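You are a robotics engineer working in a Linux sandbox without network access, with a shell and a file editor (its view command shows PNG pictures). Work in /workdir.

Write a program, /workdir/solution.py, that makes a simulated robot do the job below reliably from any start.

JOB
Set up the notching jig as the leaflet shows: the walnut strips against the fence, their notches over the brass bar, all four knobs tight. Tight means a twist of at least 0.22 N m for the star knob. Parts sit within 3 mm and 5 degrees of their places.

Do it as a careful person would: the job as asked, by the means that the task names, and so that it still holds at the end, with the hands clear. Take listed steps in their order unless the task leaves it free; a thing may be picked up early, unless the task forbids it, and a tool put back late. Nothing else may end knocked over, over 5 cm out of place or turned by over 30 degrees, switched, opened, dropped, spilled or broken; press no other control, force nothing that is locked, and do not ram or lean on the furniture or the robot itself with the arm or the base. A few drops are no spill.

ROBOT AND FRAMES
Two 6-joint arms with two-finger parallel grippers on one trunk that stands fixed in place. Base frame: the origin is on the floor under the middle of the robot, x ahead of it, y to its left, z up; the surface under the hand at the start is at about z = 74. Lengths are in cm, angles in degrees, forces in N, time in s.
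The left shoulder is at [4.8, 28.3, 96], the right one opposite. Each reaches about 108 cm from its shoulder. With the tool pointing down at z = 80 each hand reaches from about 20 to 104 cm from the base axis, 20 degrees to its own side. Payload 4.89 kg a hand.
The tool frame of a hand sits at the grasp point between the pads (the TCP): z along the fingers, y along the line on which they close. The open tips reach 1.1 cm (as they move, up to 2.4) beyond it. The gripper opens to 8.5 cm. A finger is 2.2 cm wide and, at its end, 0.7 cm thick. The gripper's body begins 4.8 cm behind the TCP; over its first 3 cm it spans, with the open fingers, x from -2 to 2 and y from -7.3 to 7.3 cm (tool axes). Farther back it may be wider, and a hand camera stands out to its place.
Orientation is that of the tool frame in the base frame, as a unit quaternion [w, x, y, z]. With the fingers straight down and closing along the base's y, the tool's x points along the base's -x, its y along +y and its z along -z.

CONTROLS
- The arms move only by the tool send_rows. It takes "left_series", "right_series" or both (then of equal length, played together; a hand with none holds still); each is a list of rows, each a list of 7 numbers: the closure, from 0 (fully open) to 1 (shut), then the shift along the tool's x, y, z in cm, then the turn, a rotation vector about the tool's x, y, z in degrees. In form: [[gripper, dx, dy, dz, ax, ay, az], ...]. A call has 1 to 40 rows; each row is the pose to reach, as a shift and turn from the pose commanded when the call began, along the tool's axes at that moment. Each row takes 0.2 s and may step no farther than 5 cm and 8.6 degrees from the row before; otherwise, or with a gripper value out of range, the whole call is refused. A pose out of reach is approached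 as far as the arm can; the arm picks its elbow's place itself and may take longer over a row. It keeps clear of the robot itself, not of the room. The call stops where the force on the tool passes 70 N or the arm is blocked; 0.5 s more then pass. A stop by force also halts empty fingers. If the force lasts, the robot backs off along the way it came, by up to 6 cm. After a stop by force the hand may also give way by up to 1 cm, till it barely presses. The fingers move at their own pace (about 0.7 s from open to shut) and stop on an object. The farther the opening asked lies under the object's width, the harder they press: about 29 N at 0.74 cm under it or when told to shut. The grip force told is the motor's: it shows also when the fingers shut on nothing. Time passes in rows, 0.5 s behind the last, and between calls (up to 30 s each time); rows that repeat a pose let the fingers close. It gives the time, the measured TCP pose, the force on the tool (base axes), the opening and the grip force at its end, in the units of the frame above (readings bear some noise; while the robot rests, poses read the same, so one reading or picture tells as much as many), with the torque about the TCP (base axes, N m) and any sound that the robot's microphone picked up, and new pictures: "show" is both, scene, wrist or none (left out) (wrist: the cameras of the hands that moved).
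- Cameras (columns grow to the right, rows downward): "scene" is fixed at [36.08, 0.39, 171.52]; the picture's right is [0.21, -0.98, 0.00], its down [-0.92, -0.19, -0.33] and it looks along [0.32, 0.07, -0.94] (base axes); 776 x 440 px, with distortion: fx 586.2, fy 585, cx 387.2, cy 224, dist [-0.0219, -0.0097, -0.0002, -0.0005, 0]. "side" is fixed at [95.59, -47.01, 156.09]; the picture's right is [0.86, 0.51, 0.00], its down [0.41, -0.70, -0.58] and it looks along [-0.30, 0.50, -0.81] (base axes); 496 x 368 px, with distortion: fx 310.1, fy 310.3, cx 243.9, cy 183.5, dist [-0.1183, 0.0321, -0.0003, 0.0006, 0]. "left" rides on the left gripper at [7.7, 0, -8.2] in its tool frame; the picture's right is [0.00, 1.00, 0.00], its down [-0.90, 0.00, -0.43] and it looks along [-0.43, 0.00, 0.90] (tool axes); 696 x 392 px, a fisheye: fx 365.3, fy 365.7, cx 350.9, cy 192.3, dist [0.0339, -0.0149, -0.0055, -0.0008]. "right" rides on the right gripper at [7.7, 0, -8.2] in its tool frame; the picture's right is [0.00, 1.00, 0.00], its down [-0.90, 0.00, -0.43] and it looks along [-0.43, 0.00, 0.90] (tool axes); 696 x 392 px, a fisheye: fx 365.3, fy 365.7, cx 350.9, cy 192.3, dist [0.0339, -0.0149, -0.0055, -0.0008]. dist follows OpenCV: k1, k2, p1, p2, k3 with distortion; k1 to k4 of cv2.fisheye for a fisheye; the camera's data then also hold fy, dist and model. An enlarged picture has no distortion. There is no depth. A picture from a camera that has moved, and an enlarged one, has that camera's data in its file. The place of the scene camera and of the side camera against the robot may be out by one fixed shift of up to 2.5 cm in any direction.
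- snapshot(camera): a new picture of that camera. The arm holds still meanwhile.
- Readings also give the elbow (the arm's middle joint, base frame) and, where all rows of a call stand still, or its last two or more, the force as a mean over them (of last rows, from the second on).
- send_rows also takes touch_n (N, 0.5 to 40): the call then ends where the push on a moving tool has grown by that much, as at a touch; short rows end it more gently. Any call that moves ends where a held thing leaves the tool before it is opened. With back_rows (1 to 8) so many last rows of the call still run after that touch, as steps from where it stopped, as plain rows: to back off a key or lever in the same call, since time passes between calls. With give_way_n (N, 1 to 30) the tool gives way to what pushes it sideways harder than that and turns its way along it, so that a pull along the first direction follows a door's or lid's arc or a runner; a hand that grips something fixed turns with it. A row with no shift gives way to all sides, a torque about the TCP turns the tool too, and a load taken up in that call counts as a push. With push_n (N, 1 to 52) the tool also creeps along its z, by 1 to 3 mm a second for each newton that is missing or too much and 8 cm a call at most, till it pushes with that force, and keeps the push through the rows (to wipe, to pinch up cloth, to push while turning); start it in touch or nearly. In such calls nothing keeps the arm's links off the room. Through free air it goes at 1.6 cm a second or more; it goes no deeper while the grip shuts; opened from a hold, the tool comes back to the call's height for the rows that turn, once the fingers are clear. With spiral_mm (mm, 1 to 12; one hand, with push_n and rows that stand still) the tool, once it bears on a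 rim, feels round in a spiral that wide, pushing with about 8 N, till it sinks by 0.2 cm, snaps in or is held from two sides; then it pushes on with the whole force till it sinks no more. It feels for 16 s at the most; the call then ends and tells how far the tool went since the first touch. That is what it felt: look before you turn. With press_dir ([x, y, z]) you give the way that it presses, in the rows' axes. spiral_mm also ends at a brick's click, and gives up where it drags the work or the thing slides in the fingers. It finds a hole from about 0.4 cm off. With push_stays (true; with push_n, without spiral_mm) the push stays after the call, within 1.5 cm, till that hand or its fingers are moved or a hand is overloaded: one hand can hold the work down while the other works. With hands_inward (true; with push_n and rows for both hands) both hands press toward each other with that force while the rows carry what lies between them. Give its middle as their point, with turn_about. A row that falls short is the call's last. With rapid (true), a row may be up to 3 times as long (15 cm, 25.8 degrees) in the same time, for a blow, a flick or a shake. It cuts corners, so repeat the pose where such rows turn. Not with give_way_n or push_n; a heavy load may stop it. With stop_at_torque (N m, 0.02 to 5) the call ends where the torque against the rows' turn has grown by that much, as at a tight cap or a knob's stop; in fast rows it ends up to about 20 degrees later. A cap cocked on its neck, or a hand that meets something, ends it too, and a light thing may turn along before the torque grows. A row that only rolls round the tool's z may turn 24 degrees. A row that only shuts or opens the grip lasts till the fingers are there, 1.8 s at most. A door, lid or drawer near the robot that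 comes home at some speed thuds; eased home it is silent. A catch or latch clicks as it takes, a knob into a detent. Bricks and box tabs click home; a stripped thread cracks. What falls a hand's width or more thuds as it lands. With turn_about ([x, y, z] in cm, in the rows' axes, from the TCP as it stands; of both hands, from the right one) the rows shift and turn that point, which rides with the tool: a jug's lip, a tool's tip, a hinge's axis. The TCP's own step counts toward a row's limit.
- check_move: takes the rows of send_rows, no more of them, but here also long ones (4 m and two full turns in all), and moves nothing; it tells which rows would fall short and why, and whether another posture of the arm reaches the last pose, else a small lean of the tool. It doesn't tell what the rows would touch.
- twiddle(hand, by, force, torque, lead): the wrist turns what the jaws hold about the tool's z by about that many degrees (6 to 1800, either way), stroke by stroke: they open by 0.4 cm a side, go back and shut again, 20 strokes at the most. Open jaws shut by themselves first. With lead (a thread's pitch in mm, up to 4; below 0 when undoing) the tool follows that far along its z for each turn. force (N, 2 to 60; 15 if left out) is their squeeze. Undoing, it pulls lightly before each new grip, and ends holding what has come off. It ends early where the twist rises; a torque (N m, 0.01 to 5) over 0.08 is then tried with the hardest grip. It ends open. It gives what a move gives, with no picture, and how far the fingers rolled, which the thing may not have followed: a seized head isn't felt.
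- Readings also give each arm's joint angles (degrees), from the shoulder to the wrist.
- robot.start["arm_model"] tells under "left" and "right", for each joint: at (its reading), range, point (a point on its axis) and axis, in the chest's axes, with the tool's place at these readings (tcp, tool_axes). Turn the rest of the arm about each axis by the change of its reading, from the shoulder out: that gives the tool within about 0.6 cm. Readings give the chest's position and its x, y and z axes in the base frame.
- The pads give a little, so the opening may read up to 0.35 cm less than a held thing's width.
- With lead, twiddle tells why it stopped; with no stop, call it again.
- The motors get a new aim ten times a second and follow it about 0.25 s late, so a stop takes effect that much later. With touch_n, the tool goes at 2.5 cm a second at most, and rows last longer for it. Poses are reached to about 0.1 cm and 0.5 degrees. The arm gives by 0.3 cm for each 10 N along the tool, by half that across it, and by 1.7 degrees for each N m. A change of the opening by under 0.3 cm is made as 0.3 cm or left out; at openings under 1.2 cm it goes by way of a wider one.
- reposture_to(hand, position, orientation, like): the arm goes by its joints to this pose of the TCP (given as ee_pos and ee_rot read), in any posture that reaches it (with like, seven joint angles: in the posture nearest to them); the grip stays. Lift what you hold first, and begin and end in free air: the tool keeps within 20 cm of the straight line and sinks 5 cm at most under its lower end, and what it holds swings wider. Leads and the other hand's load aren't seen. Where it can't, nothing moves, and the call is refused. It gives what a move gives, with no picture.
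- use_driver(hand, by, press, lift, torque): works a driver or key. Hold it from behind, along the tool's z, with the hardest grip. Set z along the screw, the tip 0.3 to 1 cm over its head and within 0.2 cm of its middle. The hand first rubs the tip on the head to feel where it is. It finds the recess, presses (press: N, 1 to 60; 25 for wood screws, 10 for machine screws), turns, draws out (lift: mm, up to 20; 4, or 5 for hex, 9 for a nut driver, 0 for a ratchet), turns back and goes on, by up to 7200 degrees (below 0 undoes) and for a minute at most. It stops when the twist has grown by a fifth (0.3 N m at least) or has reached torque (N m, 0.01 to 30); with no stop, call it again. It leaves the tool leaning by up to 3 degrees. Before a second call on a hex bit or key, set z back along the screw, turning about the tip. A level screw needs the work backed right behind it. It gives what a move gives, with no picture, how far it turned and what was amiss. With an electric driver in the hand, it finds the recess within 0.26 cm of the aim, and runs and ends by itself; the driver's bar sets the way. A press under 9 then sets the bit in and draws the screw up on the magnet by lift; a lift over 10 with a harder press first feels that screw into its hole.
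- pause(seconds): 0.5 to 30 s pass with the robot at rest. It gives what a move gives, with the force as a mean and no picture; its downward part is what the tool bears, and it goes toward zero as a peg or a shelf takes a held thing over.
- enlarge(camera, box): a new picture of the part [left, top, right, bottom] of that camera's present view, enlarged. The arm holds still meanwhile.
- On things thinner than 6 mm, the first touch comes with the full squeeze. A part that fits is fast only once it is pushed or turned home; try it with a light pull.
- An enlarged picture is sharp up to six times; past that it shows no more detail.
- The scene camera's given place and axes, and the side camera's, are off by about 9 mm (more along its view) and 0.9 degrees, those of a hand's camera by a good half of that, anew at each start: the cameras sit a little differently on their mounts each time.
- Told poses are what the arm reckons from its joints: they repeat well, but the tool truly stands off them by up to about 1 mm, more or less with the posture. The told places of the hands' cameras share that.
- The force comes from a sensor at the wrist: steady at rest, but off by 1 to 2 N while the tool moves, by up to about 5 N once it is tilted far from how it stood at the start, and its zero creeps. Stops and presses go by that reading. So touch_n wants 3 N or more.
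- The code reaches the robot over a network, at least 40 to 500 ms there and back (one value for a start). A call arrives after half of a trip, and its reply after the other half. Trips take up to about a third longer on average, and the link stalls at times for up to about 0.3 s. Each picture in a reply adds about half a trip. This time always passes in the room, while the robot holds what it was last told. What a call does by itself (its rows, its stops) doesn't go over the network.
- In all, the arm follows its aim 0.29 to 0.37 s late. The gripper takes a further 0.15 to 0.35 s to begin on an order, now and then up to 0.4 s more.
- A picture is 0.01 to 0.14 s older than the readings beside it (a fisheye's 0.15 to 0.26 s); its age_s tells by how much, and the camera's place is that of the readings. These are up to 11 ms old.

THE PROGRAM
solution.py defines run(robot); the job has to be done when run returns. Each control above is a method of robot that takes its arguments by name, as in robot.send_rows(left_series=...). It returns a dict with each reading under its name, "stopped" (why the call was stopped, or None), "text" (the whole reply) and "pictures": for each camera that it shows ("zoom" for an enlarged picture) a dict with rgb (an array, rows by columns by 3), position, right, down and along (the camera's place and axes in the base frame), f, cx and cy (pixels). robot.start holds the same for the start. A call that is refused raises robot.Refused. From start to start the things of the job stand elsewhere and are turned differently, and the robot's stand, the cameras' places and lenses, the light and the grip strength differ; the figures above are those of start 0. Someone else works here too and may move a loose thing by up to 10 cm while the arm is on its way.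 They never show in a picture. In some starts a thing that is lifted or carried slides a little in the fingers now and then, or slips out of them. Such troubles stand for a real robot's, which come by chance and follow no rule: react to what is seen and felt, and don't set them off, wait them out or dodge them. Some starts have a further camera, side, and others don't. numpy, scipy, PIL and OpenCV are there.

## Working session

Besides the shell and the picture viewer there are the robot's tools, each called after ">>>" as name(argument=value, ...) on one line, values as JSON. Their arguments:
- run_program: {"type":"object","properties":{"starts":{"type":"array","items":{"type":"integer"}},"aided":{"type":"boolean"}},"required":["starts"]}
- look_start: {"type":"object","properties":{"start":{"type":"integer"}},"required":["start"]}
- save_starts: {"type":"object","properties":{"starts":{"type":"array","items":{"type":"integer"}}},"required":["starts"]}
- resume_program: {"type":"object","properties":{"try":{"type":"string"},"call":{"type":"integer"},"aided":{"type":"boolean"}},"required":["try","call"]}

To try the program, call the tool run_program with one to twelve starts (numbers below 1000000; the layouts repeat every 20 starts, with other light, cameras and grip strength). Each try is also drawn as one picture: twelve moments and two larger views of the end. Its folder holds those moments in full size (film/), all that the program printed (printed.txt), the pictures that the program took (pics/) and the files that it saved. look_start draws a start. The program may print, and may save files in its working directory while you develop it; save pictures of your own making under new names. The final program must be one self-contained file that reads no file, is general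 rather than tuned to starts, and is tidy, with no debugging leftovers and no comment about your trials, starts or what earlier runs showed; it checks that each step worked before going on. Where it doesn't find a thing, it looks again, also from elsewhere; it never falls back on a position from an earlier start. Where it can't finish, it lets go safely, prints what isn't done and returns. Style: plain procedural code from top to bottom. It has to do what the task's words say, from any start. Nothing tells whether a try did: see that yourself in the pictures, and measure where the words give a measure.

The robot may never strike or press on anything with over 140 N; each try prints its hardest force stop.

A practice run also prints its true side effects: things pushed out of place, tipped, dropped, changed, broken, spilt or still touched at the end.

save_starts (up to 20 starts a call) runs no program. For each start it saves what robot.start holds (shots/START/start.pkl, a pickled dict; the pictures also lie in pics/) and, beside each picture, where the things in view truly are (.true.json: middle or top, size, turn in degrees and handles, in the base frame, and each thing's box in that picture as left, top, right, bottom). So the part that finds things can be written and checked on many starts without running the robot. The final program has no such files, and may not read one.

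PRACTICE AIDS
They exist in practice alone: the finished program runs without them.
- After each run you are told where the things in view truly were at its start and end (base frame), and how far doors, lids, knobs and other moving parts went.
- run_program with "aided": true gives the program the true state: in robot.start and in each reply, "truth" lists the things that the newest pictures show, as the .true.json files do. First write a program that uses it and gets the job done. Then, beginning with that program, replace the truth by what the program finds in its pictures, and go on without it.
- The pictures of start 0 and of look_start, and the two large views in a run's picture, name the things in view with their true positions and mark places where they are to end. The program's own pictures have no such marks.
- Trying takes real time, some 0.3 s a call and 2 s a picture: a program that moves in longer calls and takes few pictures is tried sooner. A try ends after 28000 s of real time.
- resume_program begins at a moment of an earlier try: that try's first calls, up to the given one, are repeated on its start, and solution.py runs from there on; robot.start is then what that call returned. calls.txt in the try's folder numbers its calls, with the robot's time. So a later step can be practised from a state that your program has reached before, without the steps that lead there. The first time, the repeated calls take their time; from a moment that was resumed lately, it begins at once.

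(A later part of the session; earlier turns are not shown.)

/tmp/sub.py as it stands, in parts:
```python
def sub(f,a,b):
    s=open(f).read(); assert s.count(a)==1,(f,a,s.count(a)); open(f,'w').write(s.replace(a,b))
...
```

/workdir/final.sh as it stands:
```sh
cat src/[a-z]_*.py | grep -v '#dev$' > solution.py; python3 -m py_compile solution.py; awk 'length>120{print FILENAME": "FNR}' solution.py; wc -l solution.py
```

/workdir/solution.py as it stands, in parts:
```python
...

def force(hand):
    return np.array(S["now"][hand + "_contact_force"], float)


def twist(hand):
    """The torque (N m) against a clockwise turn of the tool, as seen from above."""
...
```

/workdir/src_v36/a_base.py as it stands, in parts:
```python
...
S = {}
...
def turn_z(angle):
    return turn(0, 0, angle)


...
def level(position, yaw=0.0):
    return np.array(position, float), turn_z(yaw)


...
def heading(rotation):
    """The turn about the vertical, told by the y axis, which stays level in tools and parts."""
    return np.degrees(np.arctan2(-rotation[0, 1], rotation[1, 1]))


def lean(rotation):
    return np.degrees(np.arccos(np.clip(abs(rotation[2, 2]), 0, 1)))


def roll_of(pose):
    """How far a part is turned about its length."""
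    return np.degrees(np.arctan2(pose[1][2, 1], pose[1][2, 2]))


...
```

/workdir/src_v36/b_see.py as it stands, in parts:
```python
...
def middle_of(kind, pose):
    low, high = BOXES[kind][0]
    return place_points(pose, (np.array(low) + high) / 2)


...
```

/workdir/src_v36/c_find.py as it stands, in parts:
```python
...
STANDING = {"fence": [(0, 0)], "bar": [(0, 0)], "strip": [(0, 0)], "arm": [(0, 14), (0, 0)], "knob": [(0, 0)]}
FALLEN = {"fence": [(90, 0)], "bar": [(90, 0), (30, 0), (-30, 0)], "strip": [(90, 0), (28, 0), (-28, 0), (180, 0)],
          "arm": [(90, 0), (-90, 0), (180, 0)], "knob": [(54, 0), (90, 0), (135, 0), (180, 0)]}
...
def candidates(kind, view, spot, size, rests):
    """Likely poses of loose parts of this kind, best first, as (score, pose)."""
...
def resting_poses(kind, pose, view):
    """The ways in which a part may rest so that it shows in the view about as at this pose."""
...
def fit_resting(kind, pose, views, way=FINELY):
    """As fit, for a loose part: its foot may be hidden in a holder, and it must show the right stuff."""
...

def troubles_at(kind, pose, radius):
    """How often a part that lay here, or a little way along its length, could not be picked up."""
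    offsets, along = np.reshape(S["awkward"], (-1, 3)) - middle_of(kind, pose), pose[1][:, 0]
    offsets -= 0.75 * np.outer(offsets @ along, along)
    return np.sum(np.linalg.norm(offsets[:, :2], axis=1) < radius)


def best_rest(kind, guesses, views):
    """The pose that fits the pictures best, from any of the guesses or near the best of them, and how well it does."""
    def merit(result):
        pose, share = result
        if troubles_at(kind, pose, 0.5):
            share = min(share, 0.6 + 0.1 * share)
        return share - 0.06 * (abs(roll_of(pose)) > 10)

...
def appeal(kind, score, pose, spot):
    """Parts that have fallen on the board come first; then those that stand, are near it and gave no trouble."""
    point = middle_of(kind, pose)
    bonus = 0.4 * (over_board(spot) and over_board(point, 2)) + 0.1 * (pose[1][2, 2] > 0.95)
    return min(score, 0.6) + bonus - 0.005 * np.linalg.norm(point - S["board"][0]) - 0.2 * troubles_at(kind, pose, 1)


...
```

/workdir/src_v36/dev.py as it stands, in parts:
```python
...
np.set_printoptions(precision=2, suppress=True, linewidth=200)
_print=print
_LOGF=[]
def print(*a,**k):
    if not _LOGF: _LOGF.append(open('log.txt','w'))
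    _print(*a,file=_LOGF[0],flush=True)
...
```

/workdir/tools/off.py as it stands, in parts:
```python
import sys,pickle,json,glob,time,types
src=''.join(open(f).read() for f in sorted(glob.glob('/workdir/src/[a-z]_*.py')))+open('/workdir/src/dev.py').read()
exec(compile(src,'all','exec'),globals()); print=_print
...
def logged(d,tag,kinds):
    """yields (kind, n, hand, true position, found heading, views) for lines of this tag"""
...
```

View /tmp/m.jpg

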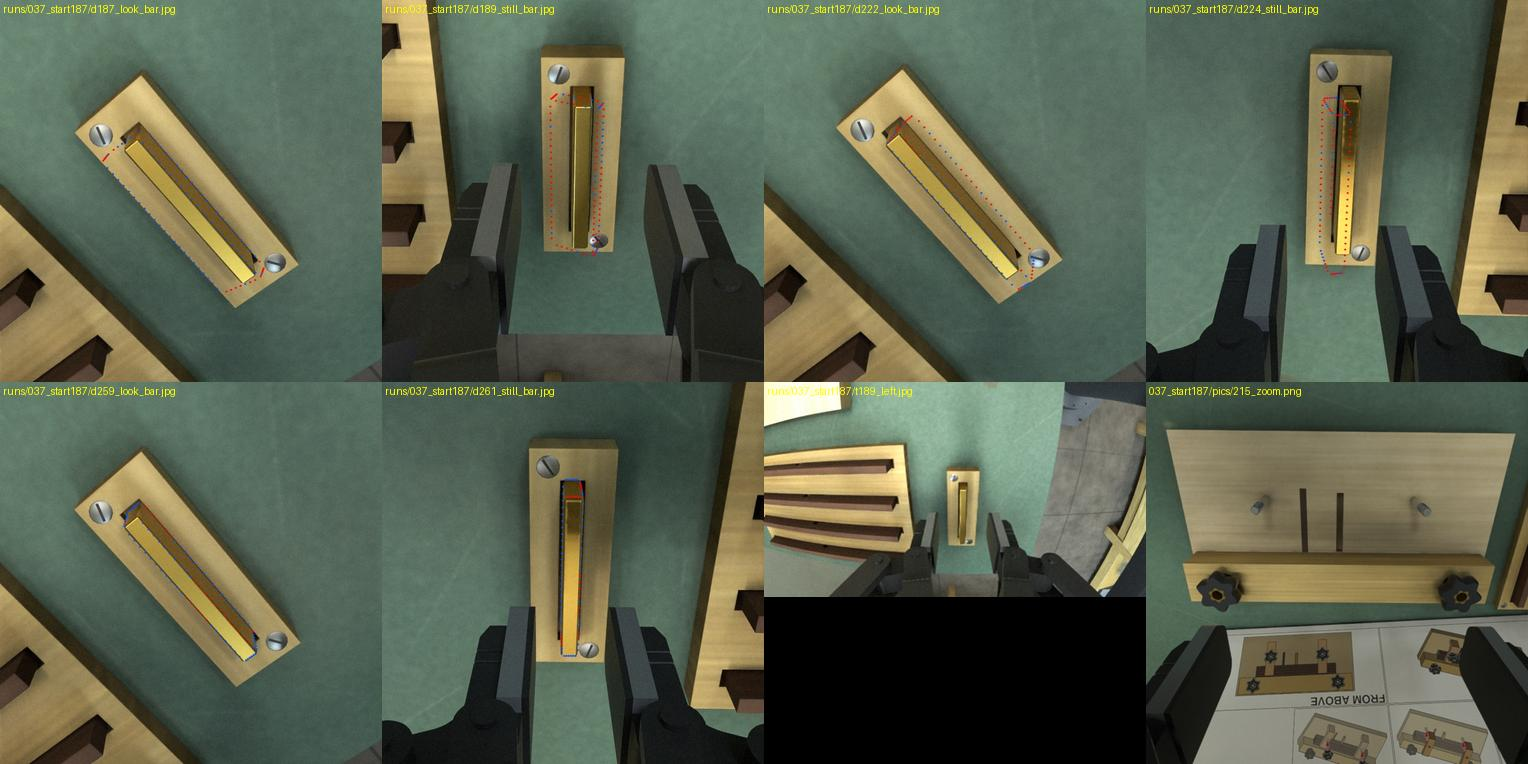

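```bash
cd /workdir && cat > /tmp/b187.py <<'E'
import sys
sys.path.insert(0,'/workdir/tools')
from off import *
d='/workdir/runs/037_start187'
for kind,n,hand,p,y,views,l in logged(d,'look',['bar']):
    if n not in (187,222,259): continue
    S['awkward']=[]
    print(l.strip())
    spot=np.append(p[:2],75)
    op=candidates(kind,views[0],spot,8,STANDING[kind]+FALLEN[kind])
    op.sort(key=lambda o:-appeal(kind,*o,spot))
    for s,o in op[:10]: print('  ',round(s,2),middle_of(kind,o)-p+(0,0,.85),round(heading(o[1])),round(roll_of(o)))
    poses=[q for _,q in op]
    point=middle_of(kind,poses[0])
    alike=[pose for pose in poses if np.linalg.norm((middle_of(kind, pose) - point)[:2]) < 2][:8]
    pose,q=best_rest(kind,[r for o in alike for r in resting_poses(kind,o,views[0])],views)
    print('  best',pose[0]-p,roll_of(pose),q)
    print('  true',fit_resting(kind,level(p,90),views)[1])
E
python3 /tmp/b187.py
```

```text
look #187 bar [48.47 23.24 75.88] y-91.79 t[   1.84 -149.91] q=0.85  [  0.97 114.58] ERR[ 0.97 -0.06 -0.47] -2
   0.41 [-0.    0.1  -0.36] 92 0
   0.5 [-0.09  0.09 -0.33] 89 -30
   0.38 [-0.41  0.08 -0.33] 92 30
   0.33 [ 0.5  -0.3  -0.91] 90 90
  best [ 0.02  0.08 -0.12] 0.4931712643212126 0.9281722649549827
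  true 0.9315459646676716
look #222 bar [47.19 23.24 77.51] y91.60 t[11.1  -3.41] q=0.76  [ 0.95 11.12] ERR[-0.31 -0.06  1.16] 2
   0.61 [-0.    0.1  -0.36] 92 0
   0.6 [-0.41  0.11 -0.33] 89 30
   0.49 [ 0.01 -0.11 -0.33] 89 -30
   0.37 [ 0.4   0.1  -0.91] 90 90
  best [-0.01  0.06 -0.05] 0.7708012262125835 0.974752612324322
  true 0.9717719625439164
look #259 bar [47.52 23.38 76.27] y90.18 t[1.43 1.1 ] q=0.97  [1.   1.43] ERR[ 0.02  0.08 -0.08] 0
   0.5 [-0.    0.1  -0.36] 92 0
   0.53 [-0.09 -0.01 -0.33] 89 -30
   0.46 [-0.41  0.11 -0.33] 89 30
   0.29 [ 0.4   0.   -0.91] 90 90
  best [ 0.02  0.08 -0.08] 1.431364027926677 0.9664089037821844
  true 0.9711227038254341
```

```bash
cd /workdir && cat > /tmp/b187.py <<'E'
import sys
sys.path.insert(0,'/workdir/tools')
from off import *
d='/workdir/runs/037_start187'
rng=np.random.default_rng(0)
for kind,n,hand,p,y,views,l in logged(d,'look',['bar']):
    if n not in (187,222): continue
    S['awkward']=[]
    print(l.strip(), S['seen']['bar'])
    for k in range(5):
        spot=S['seen']['bar'][0][1] if k==0 else np.append(p[:2]+rng.normal(0,1,2),75)
        op=candidates(kind,views[0],spot,13,STANDING[kind]+FALLEN[kind])
        op.sort(key=lambda o:-appeal(kind,*o,spot))
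        poses=[q for _,q in op]
        point=middle_of(kind,poses[0])
        alike=[pose for pose in poses if np.linalg.norm((middle_of(kind, pose) - point)[:2]) < 2][:8]
        for o in alike: print('     ',middle_of(kind,o)-p+(0,0,.85),round(heading(o[1])),round(roll_of(o)))
        pose,q=best_rest(kind,[r for o in alike for r in resting_poses(kind,o,views[0])],views)
        print('  best',pose[0]-p,roll_of(pose),q)
E
python3 /tmp/b187.py
```

```text
look #187 bar [48.47 23.24 75.88] y-91.79 t[   1.84 -149.91] q=0.85  [  0.97 114.58] ERR[ 0.97 -0.06 -0.47] -2 [(0.4591121971607208, array([47.  , 23.23, 75.14])), (0.3019122779369354, array([65.83, -2.26, 75.14]))]
      [-0.09  0.03 -0.33] 89 -30
      [-0.5   0.03 -0.36] 89 0
      [-0.41  0.02 -0.33] 92 30
      [ 0.5  -0.37 -0.91] 90 90
  best [ 0.97 -0.06 -0.47] 114.58271075948893 0.8506187514254921
      [ 0.03  0.07 -0.36] 92 0
      [-0.06 -0.04 -0.33] 89 -30
      [-0.39  0.05 -0.33] 92 30
      [ 0.43 -0.33 -0.91] 88 90
  best [ 0.02  0.08 -0.12] 0.5031994791397573 0.9326094666910912
      [-0.06  0.1  -0.36] 92 0
      [-0.05 -0.   -0.33] 89 -30
      [-0.37  0.09 -0.33] 92 30
  best [ 0.02  0.07 -0.12] 0.45518648191673655 0.9374668076634407
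      [-0.04  0.06 -0.36] 92 0
      [-0.02 -0.04 -0.33] 89 -30
      [-0.35  0.05 -0.33] 92 30
      [ 0.47  0.26 -0.91] 90 90
  best [ 0.02  0.07 -0.12] 0.456354263390817 0.9374668076634407
      [-0.08  0.04 -0.33] 89 -30
      [ 0.    0.05 -0.36] 92 0
      [-0.41  0.03 -0.33] 92 30
      [ 0.51 -0.35 -0.91] 90 90
  best [ 0.02  0.07 -0.12] 0.4456702044727431 0.9374668076634407
look #222 bar [47.19 23.24 77.51] y91.60 t[11.1  -3.41] q=0.76  [ 0.95 11.12] ERR[-0.31 -0.06  1.16] 2 [(0.4591121971607208, array([47.  , 23.23, 75.14])), (0.3019122779369354, array([65.83, -2.26, 75.14]))]
      [ 0.    0.13 -0.36] 92 0
      [-0.41  0.14 -0.33] 89 30
      [ 0.01 -0.07 -0.33] 89 -30
      [ 0.4   0.03 -0.91] 90 90
  best [-0.01  0.06 -0.05] 0.7766937417863242 0.974752612324322
      [-0.    0.13 -0.36] 92 0
      [-0.42  0.14 -0.33] 89 30
      [ 0.01 -0.07 -0.33] 89 -30
      [ 0.4   0.03 -0.91] 90 90
  best [-0.01  0.06 -0.05] 0.7818300008393413 0.974752612324322
      [-0.02  0.14 -0.36] 92 0
      [-0.44  0.15 -0.33] 89 30
      [-0.01 -0.06 -0.33] 89 -30
      [ 0.48  0.04 -0.91] 90 90
  best [-0.01  0.06 -0.05] 0.7842112592842791 0.974752612324322
      [-0.03  0.08 -0.36] 92 0
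      [-0.44  0.09 -0.33] 89 30
      [ 0.09 -0.02 -0.33] 89 -30
      [ 0.48  0.08 -0.91] 90 90
  best [-0.01  0.06 -0.05] 0.7759863449638986 0.974752612324322
      [-0.05  0.07 -0.36] 92 0
      [-0.36  0.07 -0.33] 89 30
      [ 0.07 -0.04 -0.33] 89 -30
      [ 0.46  0.07 -0.91] 90 90
  best [-0.01  0.06 -0.05] 0.7754552453455107 0.974752612324322
```

```bash
cd /workdir && cat /tmp/sub.py && grep -n "awkward" src/*.py src/*.txt | head -20 && grep -n "def resting_poses" -A16 src/c_find.py && (time python3 /tmp/reg.py) 2>&1 | tail -40
```

```text
def sub(f,a,b):
    s=open(f).read(); assert s.count(a)==1,(f,a,s.count(a)); open(f,'w').write(s.replace(a,b))
A='/workdir/src/a_base.py'; B='/workdir/src/b_see.py'; C='/workdir/src/c_find.py'; D='/workdir/src/d_pick.py'; E='/workdir/src/e_place.py'
src/c_find.py:360:    offsets, along = np.reshape(S["awkward"], (-1, 3)) - middle_of(kind, pose), pose[1][:, 0]
src/d_pick.py:260:        S["awkward"].append(S["last seen"])
src/d_pick.py:263:        S["awkward"].pop()
src/e_place.py:291:              "lens": {}, "mount": {}, "seen": {kind: [] for kind in STANDING}, "awkward": [],
305:def resting_poses(kind, pose, view):
306-    """The ways in which a part may rest so that it shows in the view about as at this pose."""
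307-    eye, middle = camera_pose(view)[0], middle_of(kind, pose)
308-    rotations = [pose[1], turn_z(180) @ pose[1]] if kind in ("strip", "arm") else [pose[1]]
309-    if kind == "knob":
310-        rotations = [turn_z(yaw) @ rest_turn(*rest) for rest in STANDING[kind] + FALLEN[kind]
311-                     for yaw in (range(0, 360, 30) if rest[0] % 180 else (0, 20, 40))]
312-    poses = []
313-    for support in SUPPORTS[bool(over_board(middle, 3))]:
314-        for rotation in rotations:
315-            inner = middle_of(kind, (np.zeros(3), rotation))
316-            height = S["table"] + support + inner[2] - bottom_of(kind, (np.zeros(3), rotation))
317-            poses.append((eye + (middle - eye) * (height - eye[2]) / (middle[2] - eye[2]) - inner, rotation))
318-    return poses
319-
320-
321-def is_free(kind, pose):
bar real 15 mean q 0.881 was 0.835 phantoms [0] t 1.8
strip real 14 mean q 0.9 was 0.884 phantoms [0 0] t 2.8
arm real 5 mean q 0.674 was 0.792 phantoms [0.51 0.   0.   0.   0.   0.  ] t 0.7
    034_start161 927 q 0.00 was 0.81 None
knob real 12 mean q 0.821 was 0.797 phantoms [] t 9.7

real	1m46.102s
user	3m26.142s
sys	0m0.662s
```

```bash
cd /workdir && cat > /tmp/e1.py <<'E'
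exec(open('/tmp/sub.py').read())
sub(C,'''    rotations = [pose[1], turn_z(180) @ pose[1]] if kind in ("strip", "arm") else [pose[1]]
    if kind == "knob":
''','''    rotations = [pose[1], turn_z(180) @ pose[1]] if kind in ("strip", "arm") else [pose[1]]
    if 10 < abs(roll_of(pose)) < 45:
        rotations.append(turn_z(heading(pose[1])))
    if kind == "knob":
''')
sub(C,'''def troubles_at(kind, pose, radius):
    """How often a part that lay here, or a little way along its length, could not be picked up."""
    offsets, along = np.reshape(S["awkward"], (-1, 3)) - middle_of(kind, pose), pose[1][:, 0]
''','''def troubles_at(kind, pose, radius, roll=360):
    """How often a part that lay here, or a little way along its length, could not be picked up.
    Only those count that were rolled as this one is, give or take so many degrees."""
    points = [middle_of(kind, other) for other in S["awkward"] if abs(lean(other[1]) - lean(pose[1])) < roll]
    offsets, along = np.reshape(points, (-1, 3)) - middle_of(kind, pose), pose[1][:, 0]
''')
sub(C,'troubles_at(kind, pose, 0.5)','troubles_at(kind, pose, 0.5, 15)')
sub(D,'S["awkward"].append(S["last seen"])','S["awkward"].append(pose)')
E
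python3 /tmp/e1.py && sed -n 358,372p src/c_find.py && python3 /tmp/b187.py | grep best && python3 /tmp/reg.py bar strip
```

```text
def troubles_at(kind, pose, radius, roll=360):
    """How often a part that lay here, or a little way along its length, could not be picked up.
    Only those count that were rolled as this one is, give or take so many degrees."""
    points = [middle_of(kind, other) for other in S["awkward"] if abs(lean(other[1]) - lean(pose[1])) < roll]
    offsets, along = np.reshape(points, (-1, 3)) - middle_of(kind, pose), pose[1][:, 0]
    offsets -= 0.75 * np.outer(offsets @ along, along)
    return np.sum(np.linalg.norm(offsets[:, :2], axis=1) < radius)


def best_rest(kind, guesses, views):
    """The pose that fits the pictures best, from any of the guesses or near the best of them, and how well it does."""
    def merit(result):
        pose, share = result
  best [ 0.02  0.07 -0.12] 0.4460703262024711 0.9374668076634407
  best [ 0.02  0.07 -0.12] 0.4523830522727108 0.9374668076634407
  best [ 0.02  0.07 -0.12] 0.45518648191673655 0.9374668076634407
  best [ 0.02  0.07 -0.12] 0.456354263390817 0.9374668076634407
  best [ 0.02  0.07 -0.12] 0.4560638252730324 0.9374668076634407
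  best [-0.01  0.06 -0.05] 0.77115237456441 0.974752612324322
  best [-0.01  0.06 -0.05] 0.7688508893871512 0.974752612324322
  best [-0.01  0.06 -0.05] 0.7695225638238896 0.974752612324322
  best [-0.01  0.06 -0.05] 0.8066024133236769 0.974752612324322
  best [-0.01  0.06 -0.05] 0.7663021462537356 0.974752612324322
bar real 15 mean q 0.884 was 0.835 phantoms [0] t 1.9
strip real 14 mean q 0.905 was 0.884 phantoms [0 0] t 2.9
```

```bash
cd /workdir && cat > /tmp/e2.py <<'E'
exec(open('/tmp/sub.py').read())
sub(C,'''def troubles_at(kind, pose, radius, roll=360):
    """How often a part that lay here, or a little way along its length, could not be picked up.
    Only those count that were rolled as this one is, give or take so many degrees."""
    points = [middle_of(kind, other) for other in S["awkward"] if abs(lean(other[1]) - lean(pose[1])) < roll]
''','''def troubles_at(kind, pose, radius, tilt=180):
    """How often a part that lay here, or a little way along its length, could not be picked up.
    Only those count that leant as this one does, give or take the tilt."""
    points = [middle_of(kind, other) for other in S["awkward"][kind] if abs(lean(other[1]) - lean(pose[1])) < tilt]
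''')
sub(D,'S["awkward"].append(pose)','S["awkward"][kind].append(pose)')
sub(D,'S["awkward"].pop()','S["awkward"][kind].pop()')
sub(E,'''"lens": {}, "mount": {}, "seen": {kind: [] for kind in STANDING}, "awkward": [],
''','''"lens": {}, "mount": {},
              "seen": {kind: [] for kind in STANDING}, "awkward": {kind: [] for kind in STANDING},
''')
E
python3 /tmp/e2.py && sed -i "s/S\['awkward'\]=\[\]/S['awkward']={k:[] for k in STANDING}/" /tmp/reg.py /tmp/b187.py /tmp/w1.py; python3 /tmp/b187.py | grep best | head -3; sh final.sh; python3 -m pyflakes solution.py 2>&1 | head; python3 - <<'E'
import ast,re
src=open('/workdir/solution.py').read()
t=ast.parse(src)
names=[n.name for n in t.body if isinstance(n,ast.FunctionDef)]
for n in t.body:
    if isinstance(n,ast.Assign):
        for x in n.targets:
            if isinstance(x,ast.Name): names.append(x.id)
for n in names:
    if len(re.findall(r'\b'+n+r'\b',src))<2: print('unused',n)
print([l for l in src.split('\n') if 'open(' in l or 'truth' in l or 'dev' in l])
E
```

```text
  best [ 0.02  0.07 -0.12] 0.4460703262024711 0.9374668076634407
  best [ 0.02  0.07 -0.12] 0.4523830522727108 0.9374668076634407
  best [ 0.02  0.07 -0.12] 0.45518648191673655 0.9374668076634407
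1626 solution.py
python3.13: No module named pyflakes
unused force
[]
```

```bash
cd /workdir && cat > /tmp/e3.py <<'E'
exec(open('/tmp/sub.py').read())
f='''def force(hand):
    return np.array(S["now"][hand + "_contact_force"], float)


'''
sub(A,f,'')
sub('/workdir/src/dev.py','_print=print\n','_print=print\n'+f)
E
python3 /tmp/e3.py; sh final.sh; grep -n "force" solution.py; python3 - <<'E'
import ast,builtins,symtable
src=open('/workdir/solution.py').read()
ns={}; exec(compile(src,'s','exec'),ns)
def walk(t):
    for s in t.get_symbols():
        if s.is_global() and s.is_referenced() and s.get_name() not in ns and not hasattr(builtins,s.get_name()): print('undefined',s.get_name(),t.get_name())
        if t.get_type()=='function' and s.is_local() and not s.is_referenced() and s.get_name()!='_' and not any(s.get_name() in [x.get_name() for x in c.get_symbols()] for c in t.get_children()): print('unused local',s.get_name(),t.get_name())
    for c in t.get_children(): walk(c)
walk(symtable.symtable(src,'s','exec'))
E
rm -rf src_v38; cp -r src src_v38
```

```text
1622 solution.py
undefined x top
undefined sample top
undefined kind top
undefined samples top
undefined stud top
undefined number top
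unused local hand rolling
unused local sink rolling
unused local height travel
unused local pose finger_blocks
unused local normal_a edge
unused local normal_b edge
unused local z outline
unused local spacing outline
unused local normal ring
unused local pose blocks_of
unused local grown blocks_of
unused local kinds blocks_like
unused local grown blocks_like
unused local .0 genexpr
unused local at misses
unused local fix misses
unused local .0 genexpr
unused local i genexpr
unused local xy edge_maps
unused local clear edge_maps
unused local .0 genexpr
unused local .0 genexpr
unused local side search
unused local .0 genexpr
unused local .0 genexpr
unused local .0 genexpr
unused local blocks looks_like
unused local .0 genexpr
unused local change set_board
unused local .0 genexpr
unused local along neighbours
unused local middle neighbours
unused local tilt troubles_at
unused local .0 genexpr
unused local .0 genexpr
unused local along way_out
unused local .0 genexpr
unused local .0 genexpr
unused local .0 genexpr
unused local .0 genexpr
unused local x left_at
unused local y left_at
unused local z left_at
unused local yaw left_at
unused local stud start_thread
unused local yaw start_thread
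unused local height start_thread
unused local .0 genexpr
unused local .0 genexpr
```

>>> run_program(starts=[10,11,12,13,14,15,16,17,18,19])

```text
start 10: the program ran to its end; ended at 1313 s after 513 calls; force stops 0; side effects: none; picture: runs/038_start10/film.png
truly, at the start (base frame, cm): notching board middle [70.5, -12.2, 77.3], turned -90.0 degrees; pine fence middle [52.1, -15.5, 75.6], turned -84.0 degrees; brass index bar middle [47.6, 6.5, 74.8], turned -164.0 degrees; walnut strip middle [69.5, 19.2, 75.7], turned 0.0 degrees; walnut strip middle [69.5, 15.6, 75.7], turned 0.0 degrees; walnut strip middle [69.5, 12.0, 75.7], turned 0.0 degrees; walnut strip middle [69.5, 8.4, 75.7], turned 0.0 degrees; hold-down arm middle [53.5, -33.9, 74.8], turned -87.0 degrees; hold-down arm middle [53.5, -40.5, 74.8], turned -99.0 degrees; star knob middle [69.1, -33.7, 75.2], turned 44.0 degrees; star knob middle [77.8, -44.0, 75.2], turned 161.0 degrees; star knob middle [77.1, -37.4, 75.2], turned -45.0 degrees; star knob middle [92.7, -38.4, 75.2], turned -147.0 degrees; corner peg middle [61.7, -68.0, 76.2], turned -90.0 degrees; leaflet middle [94.5, -7.1, 87.3], turned -87.0 degrees; corner peg middle [66.2, -68.0, 76.2], turned -90.0 degrees
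truly, at the end (base frame, cm): notching board middle [70.4, -12.4, 77.3], turned -91.0 degrees; pine fence middle [76.0, -12.5, 77.6], turned -91.0 degrees; brass index bar middle [70.8, -12.4, 76.0], turned -91.0 degrees; walnut strip middle [71.4, -12.4, 77.0], turned -91.0 degrees; walnut strip middle [72.1, -12.4, 77.0], turned -91.0 degrees; walnut strip middle [72.8, -12.4, 77.0], turned -91.0 degrees; walnut strip middle [73.6, -12.5, 77.0], turned -91.0 degrees; hold-down arm middle [68.9, -5.2, 77.6], turned -90.0 degrees; hold-down arm middle [68.9, -19.6, 77.6], turned -90.0 degrees; star knob middle [76.1, -1.3, 80.4], turned 43.0 degrees; star knob middle [68.3, -19.6, 80.4], turned 138.0 degrees; star knob middle [75.9, -23.7, 80.4], turned -97.0 degrees; star knob middle [68.5, -5.2, 80.4], turned 151.0 degrees; corner peg middle [61.7, -68.0, 76.2], turned -90.0 degrees; corner peg middle [66.2, -68.0, 76.2], turned -90.0 degrees; corner peg middle [70.7, -68.0, 76.2], turned -90.0 degrees
The jig is set up.

start 11: the program ran to its end; ended at 1350 s after 528 calls; force stops 0; side effects: none; picture: runs/038_start11/film.png
truly, at the start (base frame, cm): notching board middle [70.5, -2.2, 77.3], turned -90.0 degrees; pine fence middle [52.6, -2.0, 75.6], turned -105.0 degrees; brass index bar middle [47.8, 28.3, 74.8], turned 7.0 degrees; walnut strip middle [69.5, 29.2, 75.7], turned 0.0 degrees; walnut strip middle [71.4, 32.3, 75.0], turned 175.0 degrees; walnut strip middle [69.5, 22.0, 75.7], turned 0.0 degrees; walnut strip middle [69.5, 18.4, 75.7], turned 0.0 degrees; hold-down arm middle [53.4, -26.6, 74.8], turned -126.0 degrees; hold-down arm middle [54.6, -34.0, 74.8], turned -88.0 degrees; star knob middle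 [69.5, -24.0, 75.2], turned 64.0 degrees; star knob middle [73.8, -37.6, 75.2], turned 128.0 degrees; star knob middle [84.7, -26.7, 75.2], turned -98.0 degrees; star knob middle [95.4, -29.0, 75.2], turned -55.0 degrees; corner peg middle [66.2, -58.0, 76.2], turned -90.0 degrees; corner peg middle [61.7, -58.0, 76.2], turned -90.0 degrees; corner peg middle [70.7, -58.0, 76.2], turned -90.0 degrees
truly, at the end (base frame, cm): notching board middle [70.5, -2.3, 77.3], turned -90.0 degrees; pine fence middle [76.1, -2.3, 77.6], turned -90.0 degrees; brass index bar middle [70.8, -2.3, 76.0], turned 90.0 degrees; walnut strip middle [72.2, -2.3, 77.0], turned -90.0 degrees; walnut strip middle [71.5, -2.3, 77.0], turned 90.0 degrees; walnut strip middle [72.9, -2.3, 77.0], turned -90.0 degrees; walnut strip middle [73.6, -2.3, 77.0], turned -90.0 degrees; hold-down arm middle [69.0, 4.9, 77.6], turned -90.0 degrees; hold-down arm middle [69.0, -9.5, 77.6], turned -90.0 degrees; star knob middle [76.1, -13.5, 80.4], turned 91.0 degrees; star knob middle [68.5, 4.9, 80.4], turned 160.0 degrees; star knob middle [76.1, 8.9, 80.4], turned -70.0 degrees; star knob middle [68.5, -9.5, 80.4], turned -94.0 degrees; corner peg middle [61.7, -58.0, 76.2], turned -90.0 degrees; corner peg middle [66.2, -58.0, 76.2], turned -90.0 degrees; corner peg middle [70.7, -58.0, 76.2], turned -90.0 degrees
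Trouble: the knob is no longer where it was seen.
The jig is set up.

start 12: the program ran to its end; ended at 2349 s after 907 calls; force stops 0; side effects: none; picture: runs/038_start12/film.png
truly, at the start (base frame, cm): notching board middle [65.5, 2.8, 77.3], turned -90.0 degrees; pine fence middle [51.6, 5.4, 75.6], turned -88.0 degrees; brass index bar middle [42.6, 27.2, 74.8], turned 4.0 degrees; walnut strip middle [64.5, 34.2, 75.7], turned 0.0 degrees; walnut strip middle [64.5, 30.6, 75.7], turned 0.0 degrees; walnut strip middle [64.5, 27.0, 75.7], turned 0.0 degrees; walnut strip middle [64.5, 23.4, 75.7], turned 0.0 degrees; hold-down arm middle [44.6, -3.5, 74.8], turned -177.0 degrees; hold-down arm middle [78.0, -33.0, 74.8], turned -71.0 degrees; star knob middle [66.8, -23.4, 75.2], turned -81.0 degrees; star knob middle [63.7, -33.2, 75.2], turned -6.0 degrees; star knob middle [75.8, -21.1, 75.2], turned -97.0 degrees; star knob middle [89.9, -22.0, 75.2], turned -131.0 degrees
truly, at the end (base frame, cm): notching board middle [65.4, 2.8, 77.3], turned -90.0 degrees; pine fence middle [71.0, 2.8, 77.6], turned -90.0 degrees; brass index bar middle [65.9, 2.8, 76.0], turned 90.0 degrees; walnut strip middle [66.5, 2.8, 77.0], turned -90.0 degrees; walnut strip middle [67.2, 2.8, 77.0], turned -90.0 degrees; walnut strip middle [67.9, 2.8, 77.0], turned -90.0 degrees; walnut strip middle [68.6, 2.8, 77.0], turned -90.0 degrees; hold-down arm middle [63.9, -4.4, 77.6], turned -89.0 degrees; hold-down arm middle [63.9, 10.0, 77.6], turned -90.0 degrees; star knob middle [63.5, 10.0, 80.4], turned -76.0 degrees; star knob middle [63.7, -33.2, 75.2], turned -6.0 degrees; star knob middle [71.1, 14.0, 80.4], turned -124.0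 degrees; star knob middle [71.0, -8.4, 80.4], turned 143.0 degrees; corner peg middle [56.7, -53.0, 76.2], turned -90.0 degrees; corner peg middle [61.2, -53.0, 76.2], turned -90.0 degrees; corner peg middle [65.7, -53.0, 76.2], turned -90.0 degrees
Trouble: no loose knob is to be seen.
Trouble: there is no room for the fingers round the knob.
Trouble: there is no room for the fingers round the knob.
Trouble: the knob is no longer where it was seen.
Trouble: the knob is no longer where it was seen.
Trouble: there is no room for the fingers round the knob.
Trouble: the knob is no longer where it was seen.
Trouble: there is no room for the fingers round the knob.
Trouble: the knob is no longer where it was seen.
Trouble: the knob is no longer where it was seen.
Trouble: the knob is no longer where it was seen.
Trouble: no loose knob is to be seen.
Giving up: twelve attempts came to nothing.
Not done: a knob on a hold-down arm.

start 13: the program ran to its end; ended at 1459 s after 561 calls; force stops 0; side effects: none; picture: runs/038_start13/film.png
truly, at the start (base frame, cm): notching board middle [75.5, -12.2, 77.3], turned -90.0 degrees; pine fence middle [62.1, -12.5, 75.6], turned -93.0 degrees; brass index bar middle [57.5, 13.3, 75.5], turned 0.0 degrees; walnut strip middle [74.5, 19.2, 75.7], turned 0.0 degrees; walnut strip middle [74.5, 15.6, 75.7], turned 0.0 degrees; walnut strip middle [74.5, 12.0, 75.7], turned 0.0 degrees; walnut strip middle [65.8, 6.0, 75.0], turned -179.0 degrees; hold-down arm middle [54.2, -17.6, 74.8], turned 23.0 degrees; hold-down arm middle [75.6, -39.0, 74.8], turned 103.0 degrees; star knob middle [73.0, -31.8, 75.2], turned -85.0 degrees; star knob middle [74.4, -44.4, 75.2], turned -86.0 degrees; star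 knob middle [84.6, -34.4, 75.2], turned -42.0 degrees; star knob middle [91.8, -41.8, 75.2], turned 64.0 degrees; corner peg middle [66.7, -68.0, 76.2], turned -90.0 degrees; corner peg middle [71.2, -68.0, 76.2], turned -90.0 degrees; corner peg middle [75.7, -68.0, 76.2], turned -90.0 degrees
truly, at the end (base frame, cm): notching board middle [75.2, -12.4, 77.3], turned -90.0 degrees; pine fence middle [80.8, -12.4, 77.6], turned -90.0 degrees; brass index bar middle [75.7, -12.4, 76.0], turned 90.0 degrees; walnut strip middle [76.3, -12.4, 77.0], turned -90.0 degrees; walnut strip middle [77.7, -12.4, 77.0], turned -90.0 degrees; walnut strip middle [78.4, -12.4, 77.0], turned -90.0 degrees; walnut strip middle [77.0, -12.4, 77.0], turned 90.0 degrees; hold-down arm middle [73.8, -19.6, 77.6], turned -90.0 degrees; hold-down arm middle [73.7, -5.1, 77.6], turned -90.0 degrees; star knob middle [80.9, -23.5, 80.4], turned -155.0 degrees; star knob middle [73.2, -5.2, 80.4], turned -29.0 degrees; star knob middle [80.8, -1.1, 80.4], turned -75.0 degrees; star knob middle [73.2, -19.6, 80.4], turned 19.0 degrees; corner peg middle [66.7, -68.0, 76.2], turned -90.0 degrees; corner peg middle [71.2, -68.0, 76.2], turned -90.0 degrees; corner peg middle [75.7, -68.0, 76.2], turned -90.0 degrees
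Trouble: the left hand was stopped: stopped in row 5 (left hand): the held thing left the tool; the commanded pose is now the measured one.
Trouble: the right hand was stopped: stopped in row 13 (right hand): the held thing left the tool; the commanded pose is now the measured one.
The jig is set up.

start 14: the program ran to its end; ended at 1473 s after 549 calls; force stops 0; side effects: none; picture: runs/038_start14/film.png
truly, at the start (base frame, cm): notching board middle [67.1, -0.2, 77.3], turned -95.0 degrees; pine fence middle [50.7, -1.1, 75.6], turned -81.0 degrees; brass index bar middle [43.8, 29.8, 74.8], turned 106.0 degrees; walnut strip middle [64.5, 29.2, 75.7], turned 0.0 degrees; walnut strip middle [64.5, 25.6, 75.7], turned 0.0 degrees; walnut strip middle [64.5, 22.0, 75.7], turned 0.0 degrees; walnut strip middle [64.5, 18.4, 75.7], turned 0.0 degrees; hold-down arm middle [51.5, -23.2, 74.8], turned -174.0 degrees; hold-down arm middle [48.7, -37.8, 74.8], turned 139.0 degrees; star knob middle [65.4, -23.5, 75.2], turned 157.0 degrees; star knob middle [64.6, -36.6, 75.2], turned -140.0 degrees; star knob middle [72.4, -23.0, 75.2], turned -80.0 degrees; star knob middle [89.7, -23.9, 75.2], turned -25.0 degrees; leaflet middle [89.1, 4.0, 87.3], turned -92.0 degrees
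truly, at the end (base frame, cm): notching board middle [66.9, -0.5, 77.3], turned -95.0 degrees; pine fence middle [72.5, -1.0, 77.6], turned -95.0 degrees; brass index bar middle [67.3, -0.5, 76.0], turned 85.0 degrees; walnut strip middle [67.9, -0.5, 77.0], turned -95.0 degrees; walnut strip middle [68.6, -0.6, 77.0], turned -95.0 degrees; walnut strip middle [69.3, -0.6, 77.0], turned -95.0 degrees; walnut strip middle [70.0, -0.7, 77.0], turned -95.0 degrees; hold-down arm middle [66.1, 6.9, 77.6], turned -95.0 degrees; hold-down arm middle [64.8, -7.5, 77.6], turned -96.0 degrees; star knob middle [64.3, -7.5, 80.4], turned 143.0 degrees; star knob middle [65.5, 6.9, 80.4], turned 162.0 degrees; star knob middle [73.5, 10.2, 80.4], turned 170.0 degrees; star knob middle [71.5, -12.1, 80.4], turned -86.0 degrees; corner peg middle [56.7, -58.0, 76.2], turned -90.0 degrees; corner peg middle [61.2, -58.0, 76.2], turned -90.0 degrees; corner peg middle [65.7, -58.0, 76.2], turned -90.0 degrees
Trouble: the fingers missed the knob.
The jig is set up.

start 15: the program ran to its end; ended at 2070 s after 713 calls; force stops 0; side effects: none; picture: runs/038_start15/film.png
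truly, at the start (base frame, cm): notching board middle [75.5, -7.2, 77.3], turned -90.0 degrees; pine fence middle [59.0, -11.7, 75.6], turned 106.0 degrees; brass index bar middle [53.0, 13.2, 74.8], turned 12.0 degrees; walnut strip middle [74.5, 24.2, 75.7], turned 0.0 degrees; walnut strip middle [74.5, 20.6, 75.7], turned 0.0 degrees; walnut strip middle [74.5, 17.0, 75.7], turned 0.0 degrees; walnut strip middle [74.5, 13.4, 75.7], turned 0.0 degrees; hold-down arm middle [69.9, -38.1, 75.6], turned 13.0 degrees; hold-down arm middle [56.9, -35.7, 74.8], turned -37.0 degrees; star knob middle [78.9, -29.9, 75.2], turned 18.0 degrees; star knob middle [78.5, -39.2, 75.2], turned -94.0 degrees; star knob middle [86.5, -28.9, 75.2], turned -7.0 degrees; star knob middle [96.7, -34.6, 75.2], turned -39.0 degrees; corner peg middle [66.7, -63.0, 76.2], turned -90.0 degrees; corner peg middle [71.2, -63.0, 76.2], turned -90.0 degrees; corner peg middle [75.7, -63.0, 76.2], turned -90.0 degrees
truly, at the end (base frame, cm): notching board middle [75.6, -7.1, 77.3], turned -91.0 degrees; pine fence middle [81.2, -7.2, 77.6], turned 89.0 degrees; brass index bar middle [76.0, -7.1, 76.0], turned 90.0 degrees; walnut strip middle [77.3, -7.1, 77.0], turned -91.0 degrees; walnut strip middle [76.6, -7.1, 77.0], turned 89.0 degrees; walnut strip middle [78.0, -7.1, 77.0], turned -91.0 degrees; walnut strip middle [78.7, -7.1, 77.0], turned -91.0 degrees; hold-down arm middle [74.1, 0.1, 77.6], turned -91.0 degrees; hold-down arm middle [74.0, -14.3, 77.6], turned -90.0 degrees; star knob middle [81.1, -18.4, 80.4], turned 30.0 degrees; star knob middle [73.6, 0.1, 80.4], turned -28.0 degrees; star knob middle [81.3, 4.0, 80.4], turned -16.0 degrees; star knob middle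 [73.5, -14.3, 80.4], turned -99.0 degrees; corner peg middle [66.7, -63.0, 76.2], turned -90.0 degrees; corner peg middle [71.2, -63.0, 76.2], turned -90.0 degrees; corner peg middle [75.7, -63.0, 76.2], turned -90.0 degrees
Trouble: the left hand was stopped: stopped in row 7 (left hand): the held thing left the tool; the commanded pose is now the measured one.
Trouble: there is no room for the fingers round the strip.
Trouble: there is no room for the fingers round the strip.
Trouble: the left hand was stopped: stopped in row 5 (left hand): the held thing left the tool; the commanded pose is now the measured one.
Trouble: the right hand was stopped: stopped in row 4 (right hand): the held thing left the tool; the commanded pose is now the measured one.
The jig is set up.

start 16: the program ran to its end; ended at 1503 s after 512 calls; force stops 0; side effects: none; picture: runs/038_start16/film.png
truly, at the start (base frame, cm): notching board middle [65.8, -10.3, 77.3], turned -102.0 degrees; pine fence middle [46.6, -14.3, 75.6], turned -80.0 degrees; brass index bar middle [46.6, 5.2, 74.8], turned 28.0 degrees; walnut strip middle [64.5, 19.2, 75.7], turned 0.0 degrees; walnut strip middle [64.5, 15.6, 75.7], turned 0.0 degrees; walnut strip middle [64.5, 12.0, 75.7], turned 0.0 degrees; walnut strip middle [64.5, 8.4, 75.7], turned 0.0 degrees; hold-down arm middle [55.5, -35.2, 75.6], turned -90.0 degrees; hold-down arm middle [55.4, -47.5, 74.8], turned 54.0 degrees; star knob middle [65.4, -32.7, 75.2], turned -144.0 degrees; star knob middle [71.3, -41.8, 75.2], turned 105.0 degrees; star knob middle [74.3, -31.6, 75.2], turned 98.0 degrees; star knob middle [81.7, -42.8, 75.2], turned 139.0 degrees; corner peg middle [65.7, -68.0, 76.2], turned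 -90.0 degrees; corner peg middle [61.2, -68.0, 76.2], turned -90.0 degrees; corner peg middle [70.2, -68.0, 76.2], turned -90.0 degrees
truly, at the end (base frame, cm): notching board middle [65.8, -10.5, 77.3], turned -102.0 degrees; pine fence middle [71.3, -11.7, 77.6], turned -102.0 degrees; brass index bar middle [66.3, -10.5, 76.0], turned 78.0 degrees; walnut strip middle [66.8, -10.6, 77.0], turned -102.0 degrees; walnut strip middle [67.5, -10.8, 77.0], turned -102.0 degrees; walnut strip middle [68.2, -11.0, 77.0], turned -102.0 degrees; walnut strip middle [68.9, -11.1, 77.0], turned -102.0 degrees; hold-down arm middle [65.9, -3.1, 77.6], turned -102.0 degrees; hold-down arm middle [62.9, -17.2, 77.6], turned -102.0 degrees; star knob middle [68.9, -22.6, 80.4], turned -152.0 degrees; star knob middle [65.4, -3.0, 80.4], turned 92.0 degrees; star knob middle [73.7, -0.7, 80.4], turned 43.0 degrees; star knob middle [62.3, -17.1, 80.4], turned 80.0 degrees; corner peg middle [56.7, -68.0, 76.2], turned -90.0 degrees; corner peg middle [61.2, -68.0, 76.2], turned -90.0 degrees; corner peg middle [65.7, -68.0, 76.2], turned -90.0 degrees
The jig is set up.

start 17: the program ran to its end; ended at 1640 s after 702 calls; force stops 0; side effects: none; picture: runs/038_start17/film.png
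truly, at the start (base frame, cm): notching board middle [69.1, -4.7, 77.3], turned -45.0 degrees; pine fence middle [54.5, -14.1, 75.6], turned -49.0 degrees; brass index bar middle [35.9, -3.7, 74.8], turned 30.0 degrees; walnut strip middle [46.2, 16.8, 75.7], turned 45.0 degrees; walnut strip middle [48.7, 14.2, 75.7], turned 45.0 degrees; walnut strip middle [51.3, 11.7, 75.7], turned 45.0 degrees; walnut strip middle [53.8, 9.1, 75.7], turned 45.0 degrees; hold-down arm middle [72.3, -37.6, 74.8], turned 89.0 degrees; hold-down arm middle [89.2, -33.9, 74.8], turned -166.0 degrees; star knob middle [83.9, -21.0, 75.2], turned -52.0 degrees; star knob middle [96.8, -12.4, 75.2], turned 165.0 degrees; star knob middle [90.7, -16.1, 75.2], turned 42.0 degrees; star knob middle [99.2, -5.3, 75.2], turned 132.0 degrees; leaflet middle [78.7, 17.1, 87.3], turned -48.0 degrees
truly, at the end (base frame, cm): notching board middle [69.0, -4.8, 77.3], turned -45.0 degrees; pine fence middle [73.1, -0.9, 77.6], turned 135.0 degrees; brass index bar middle [69.3, -4.5, 76.0], turned -45.0 degrees; walnut strip middle [69.8, -4.1, 77.0], turned -45.0 degrees; walnut strip middle [70.3, -3.5, 77.0], turned -45.0 degrees; walnut strip middle [70.8, -3.1, 77.0], turned -45.0 degrees; walnut strip middle [71.3, -2.6, 77.0], turned -45.0 degrees; hold-down arm middle [62.9, -0.8, 77.6], turned -46.0 degrees; hold-down arm middle [73.0, -11.0, 77.6], turned -45.0 degrees; star knob middle [80.9, -8.8, 80.4], turned -24.0 degrees; star knob middle [96.8, -12.4, 75.2], turned 165.0 degrees; star knob middle [65.1, 7.1, 80.4], turned 51.0 degrees; star knob middle [99.2, -5.3, 75.2], turned 132.0 degrees
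Trouble: the left hand was stopped: stopped in row 19 (left hand): the held thing left the tool; the commanded pose is now the measured one.
Trouble: the fingers missed the knob.
Trouble: the fingers missed the knob.
Trouble: the knob is no longer where it was seen.
Trouble: there is no room for the fingers round the knob.
Trouble: the knob is no longer where it was seen.
Trouble: the fingers missed the knob.
Trouble: the fingers missed the knob.
Trouble: the fingers missed the knob.
Trouble: the fingers missed the knob.
Trouble: the fingers missed the knob.
Trouble: the fingers missed the knob.
Trouble: the fingers missed the knob.
Giving up: twelve attempts came to nothing.
Not done: a knob on a hold-down arm; a knob on a hold-down arm.

start 18: the program ran to its end; ended at 1605 s after 581 calls; force stops 0; side effects: none; picture: runs/038_start18/film.png
truly, at the start (base frame, cm): notching board middle [70.5, -2.2, 77.3], turned -90.0 degrees; pine fence middle [55.2, -6.3, 75.6], turned -79.0 degrees; brass index bar middle [49.9, 13.5, 74.8], turned -76.0 degrees; walnut strip middle [69.5, 29.2, 75.7], turned 0.0 degrees; walnut strip middle [69.5, 25.6, 75.7], turned 0.0 degrees; walnut strip middle [69.5, 22.0, 75.7], turned 0.0 degrees; walnut strip middle [69.5, 18.4, 75.7], turned 0.0 degrees; hold-down arm middle [46.9, -10.2, 74.8], turned 173.0 degrees; hold-down arm middle [53.1, -32.3, 74.8], turned -50.0 degrees; star knob middle [71.3, -22.1, 75.2], turned 147.0 degrees; star knob middle [65.5, -36.5, 75.2], turned -136.0 degrees; star knob middle [78.3, -22.4, 75.2], turned 44.0 degrees; star knob middle [75.8, -30.4, 75.2], turned 28.0 degrees
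truly, at the end (base frame, cm): notching board middle [70.2, -2.2, 77.3], turned -91.0 degrees; pine fence middle [75.8, -2.3, 77.6], turned -92.0 degrees; brass index bar middle [70.6, -2.2, 76.0], turned -91.0 degrees; walnut strip middle [72.6, -2.3, 77.0], turned -92.0 degrees; walnut strip middle [71.2, -2.2, 77.0], turned 88.0 degrees; walnut strip middle [71.9, -2.2, 77.0], turned -92.0 degrees; walnut strip middle [73.3, -2.3, 77.0], turned 88.0 degrees; hold-down arm middle [68.5, -9.3, 77.6], turned -91.0 degrees; hold-down arm middle [68.9, 5.0, 77.6], turned -92.0 degrees; star knob middle [75.5, -13.6, 80.4], turned 151.0 degrees; star knob middle [68.0, -9.4, 80.4], turned 145.0 degrees; star knob middle [76.0, 8.8, 80.4], turned 51.0 degrees; star knob middle [68.3, 5.0, 80.4], turned 39.0 degrees; corner peg middle [61.7, -58.0, 76.2], turned -90.0 degrees; corner peg middle [66.2, -58.0, 76.2], turned -90.0 degrees; corner peg middle [70.7, -58.0, 76.2], turned -90.0 degrees
Trouble: the left hand was stopped: stopped in row 4 (left hand): the held thing left the tool; the commanded pose is now the measured one.
Trouble: the left hand was stopped: stopped in row 7 (left hand): the held thing left the tool; the commanded pose is now the measured one.
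The jig is set up.

start 19: the program ran to its end; ended at 1248 s after 510 calls; force stops 0; side effects: none; picture: runs/038_start19/film.png
truly, at the start (base frame, cm): notching board middle [70.5, -2.2, 77.3], turned -90.0 degrees; pine fence middle [55.9, -2.4, 75.6], turned 88.0 degrees; brass index bar middle [48.0, 21.0, 74.8], turned -92.0 degrees; walnut strip middle [69.5, 29.2, 75.7], turned 0.0 degrees; walnut strip middle [69.5, 25.6, 75.7], turned 0.0 degrees; walnut strip middle [69.5, 22.0, 75.7], turned 0.0 degrees; walnut strip middle [69.5, 18.4, 75.7], turned 0.0 degrees; hold-down arm middle [50.4, -30.3, 74.8], turned -25.0 degrees; hold-down arm middle [62.8, -33.3, 75.6], turned 71.0 degrees; star knob middle [72.3, -23.0, 75.2], turned 167.0 degrees; star knob middle [76.9, -31.1, 75.2], turned 176.0 degrees; star knob middle [82.3, -17.4, 75.2], turned -178.0 degrees; star knob middle [88.1, -31.2, 75.2], turned -25.0 degrees; corner peg middle [61.7, -58.0, 76.2], turned -90.0 degrees; corner peg middle [66.2, -58.0, 76.2], turned -90.0 degrees
truly, at the end (base frame, cm): notching board middle [70.5, -2.2, 77.3], turned -90.0 degrees; pine fence middle [76.1, -2.2, 77.6], turned 90.0 degrees; brass index bar middle [70.9, -2.2, 76.0], turned -90.0 degrees; walnut strip middle [71.6, -2.2, 77.0], turned -90.0 degrees; walnut strip middle [72.3, -2.2, 77.0], turned -90.0 degrees; walnut strip middle [73.0, -2.2, 77.0], turned -90.0 degrees; walnut strip middle [73.7, -2.2, 77.0], turned -90.0 degrees; hold-down arm middle [69.0, -9.3, 77.6], turned -90.0 degrees; hold-down arm middle [69.0, 5.1, 77.6], turned -90.0 degrees; star knob middle [76.1, -13.4, 80.4], turned 153.0 degrees; star knob middle [68.5, 5.0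, 80.4], turned 156.0 degrees; star knob middle [76.1, 9.0, 80.4], turned -130.0 degrees; star knob middle [68.5, -9.4, 80.4], turned -98.0 degrees; corner peg middle [61.7, -58.0, 76.2], turned -90.0 degrees; corner peg middle [66.2, -58.0, 76.2], turned -90.0 degrees; corner peg middle [70.7, -58.0, 76.2], turned -90.0 degrees
The jig is set up.
```

```bash
cd /workdir && ls runs/038_start12 runs/038_start17 && ls runs/038_start12/pics | wc -l && tail -5 runs/038_start12/calls.txt && cat runs/038_start12/printed.txt | head -30
```

```text
runs/038_start12:
calls.txt
film
film.png
pics
printed.txt
solution.py

runs/038_start17:
calls.txt
film
film.png
pics
printed.txt
solution.py
656
903 2343.8 s send_rows
904 2344.1 s snapshot
905 2346.1 s send_rows
906 2346.3 s snapshot
907 2348.7 s send_rows
Trouble: no loose knob is to be seen.
Trouble: there is no room for the fingers round the knob.
Trouble: there is no room for the fingers round the knob.
Trouble: the knob is no longer where it was seen.
Trouble: the knob is no longer where it was seen.
Trouble: there is no room for the fingers round the knob.
Trouble: the knob is no longer where it was seen.
Trouble: there is no room for the fingers round the knob.
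Trouble: the knob is no longer where it was seen.
Trouble: the knob is no longer where it was seen.
Trouble: the knob is no longer where it was seen.
Trouble: no loose knob is to be seen.
Giving up: twelve attempts came to nothing.
Not done: a knob on a hold-down arm.
```

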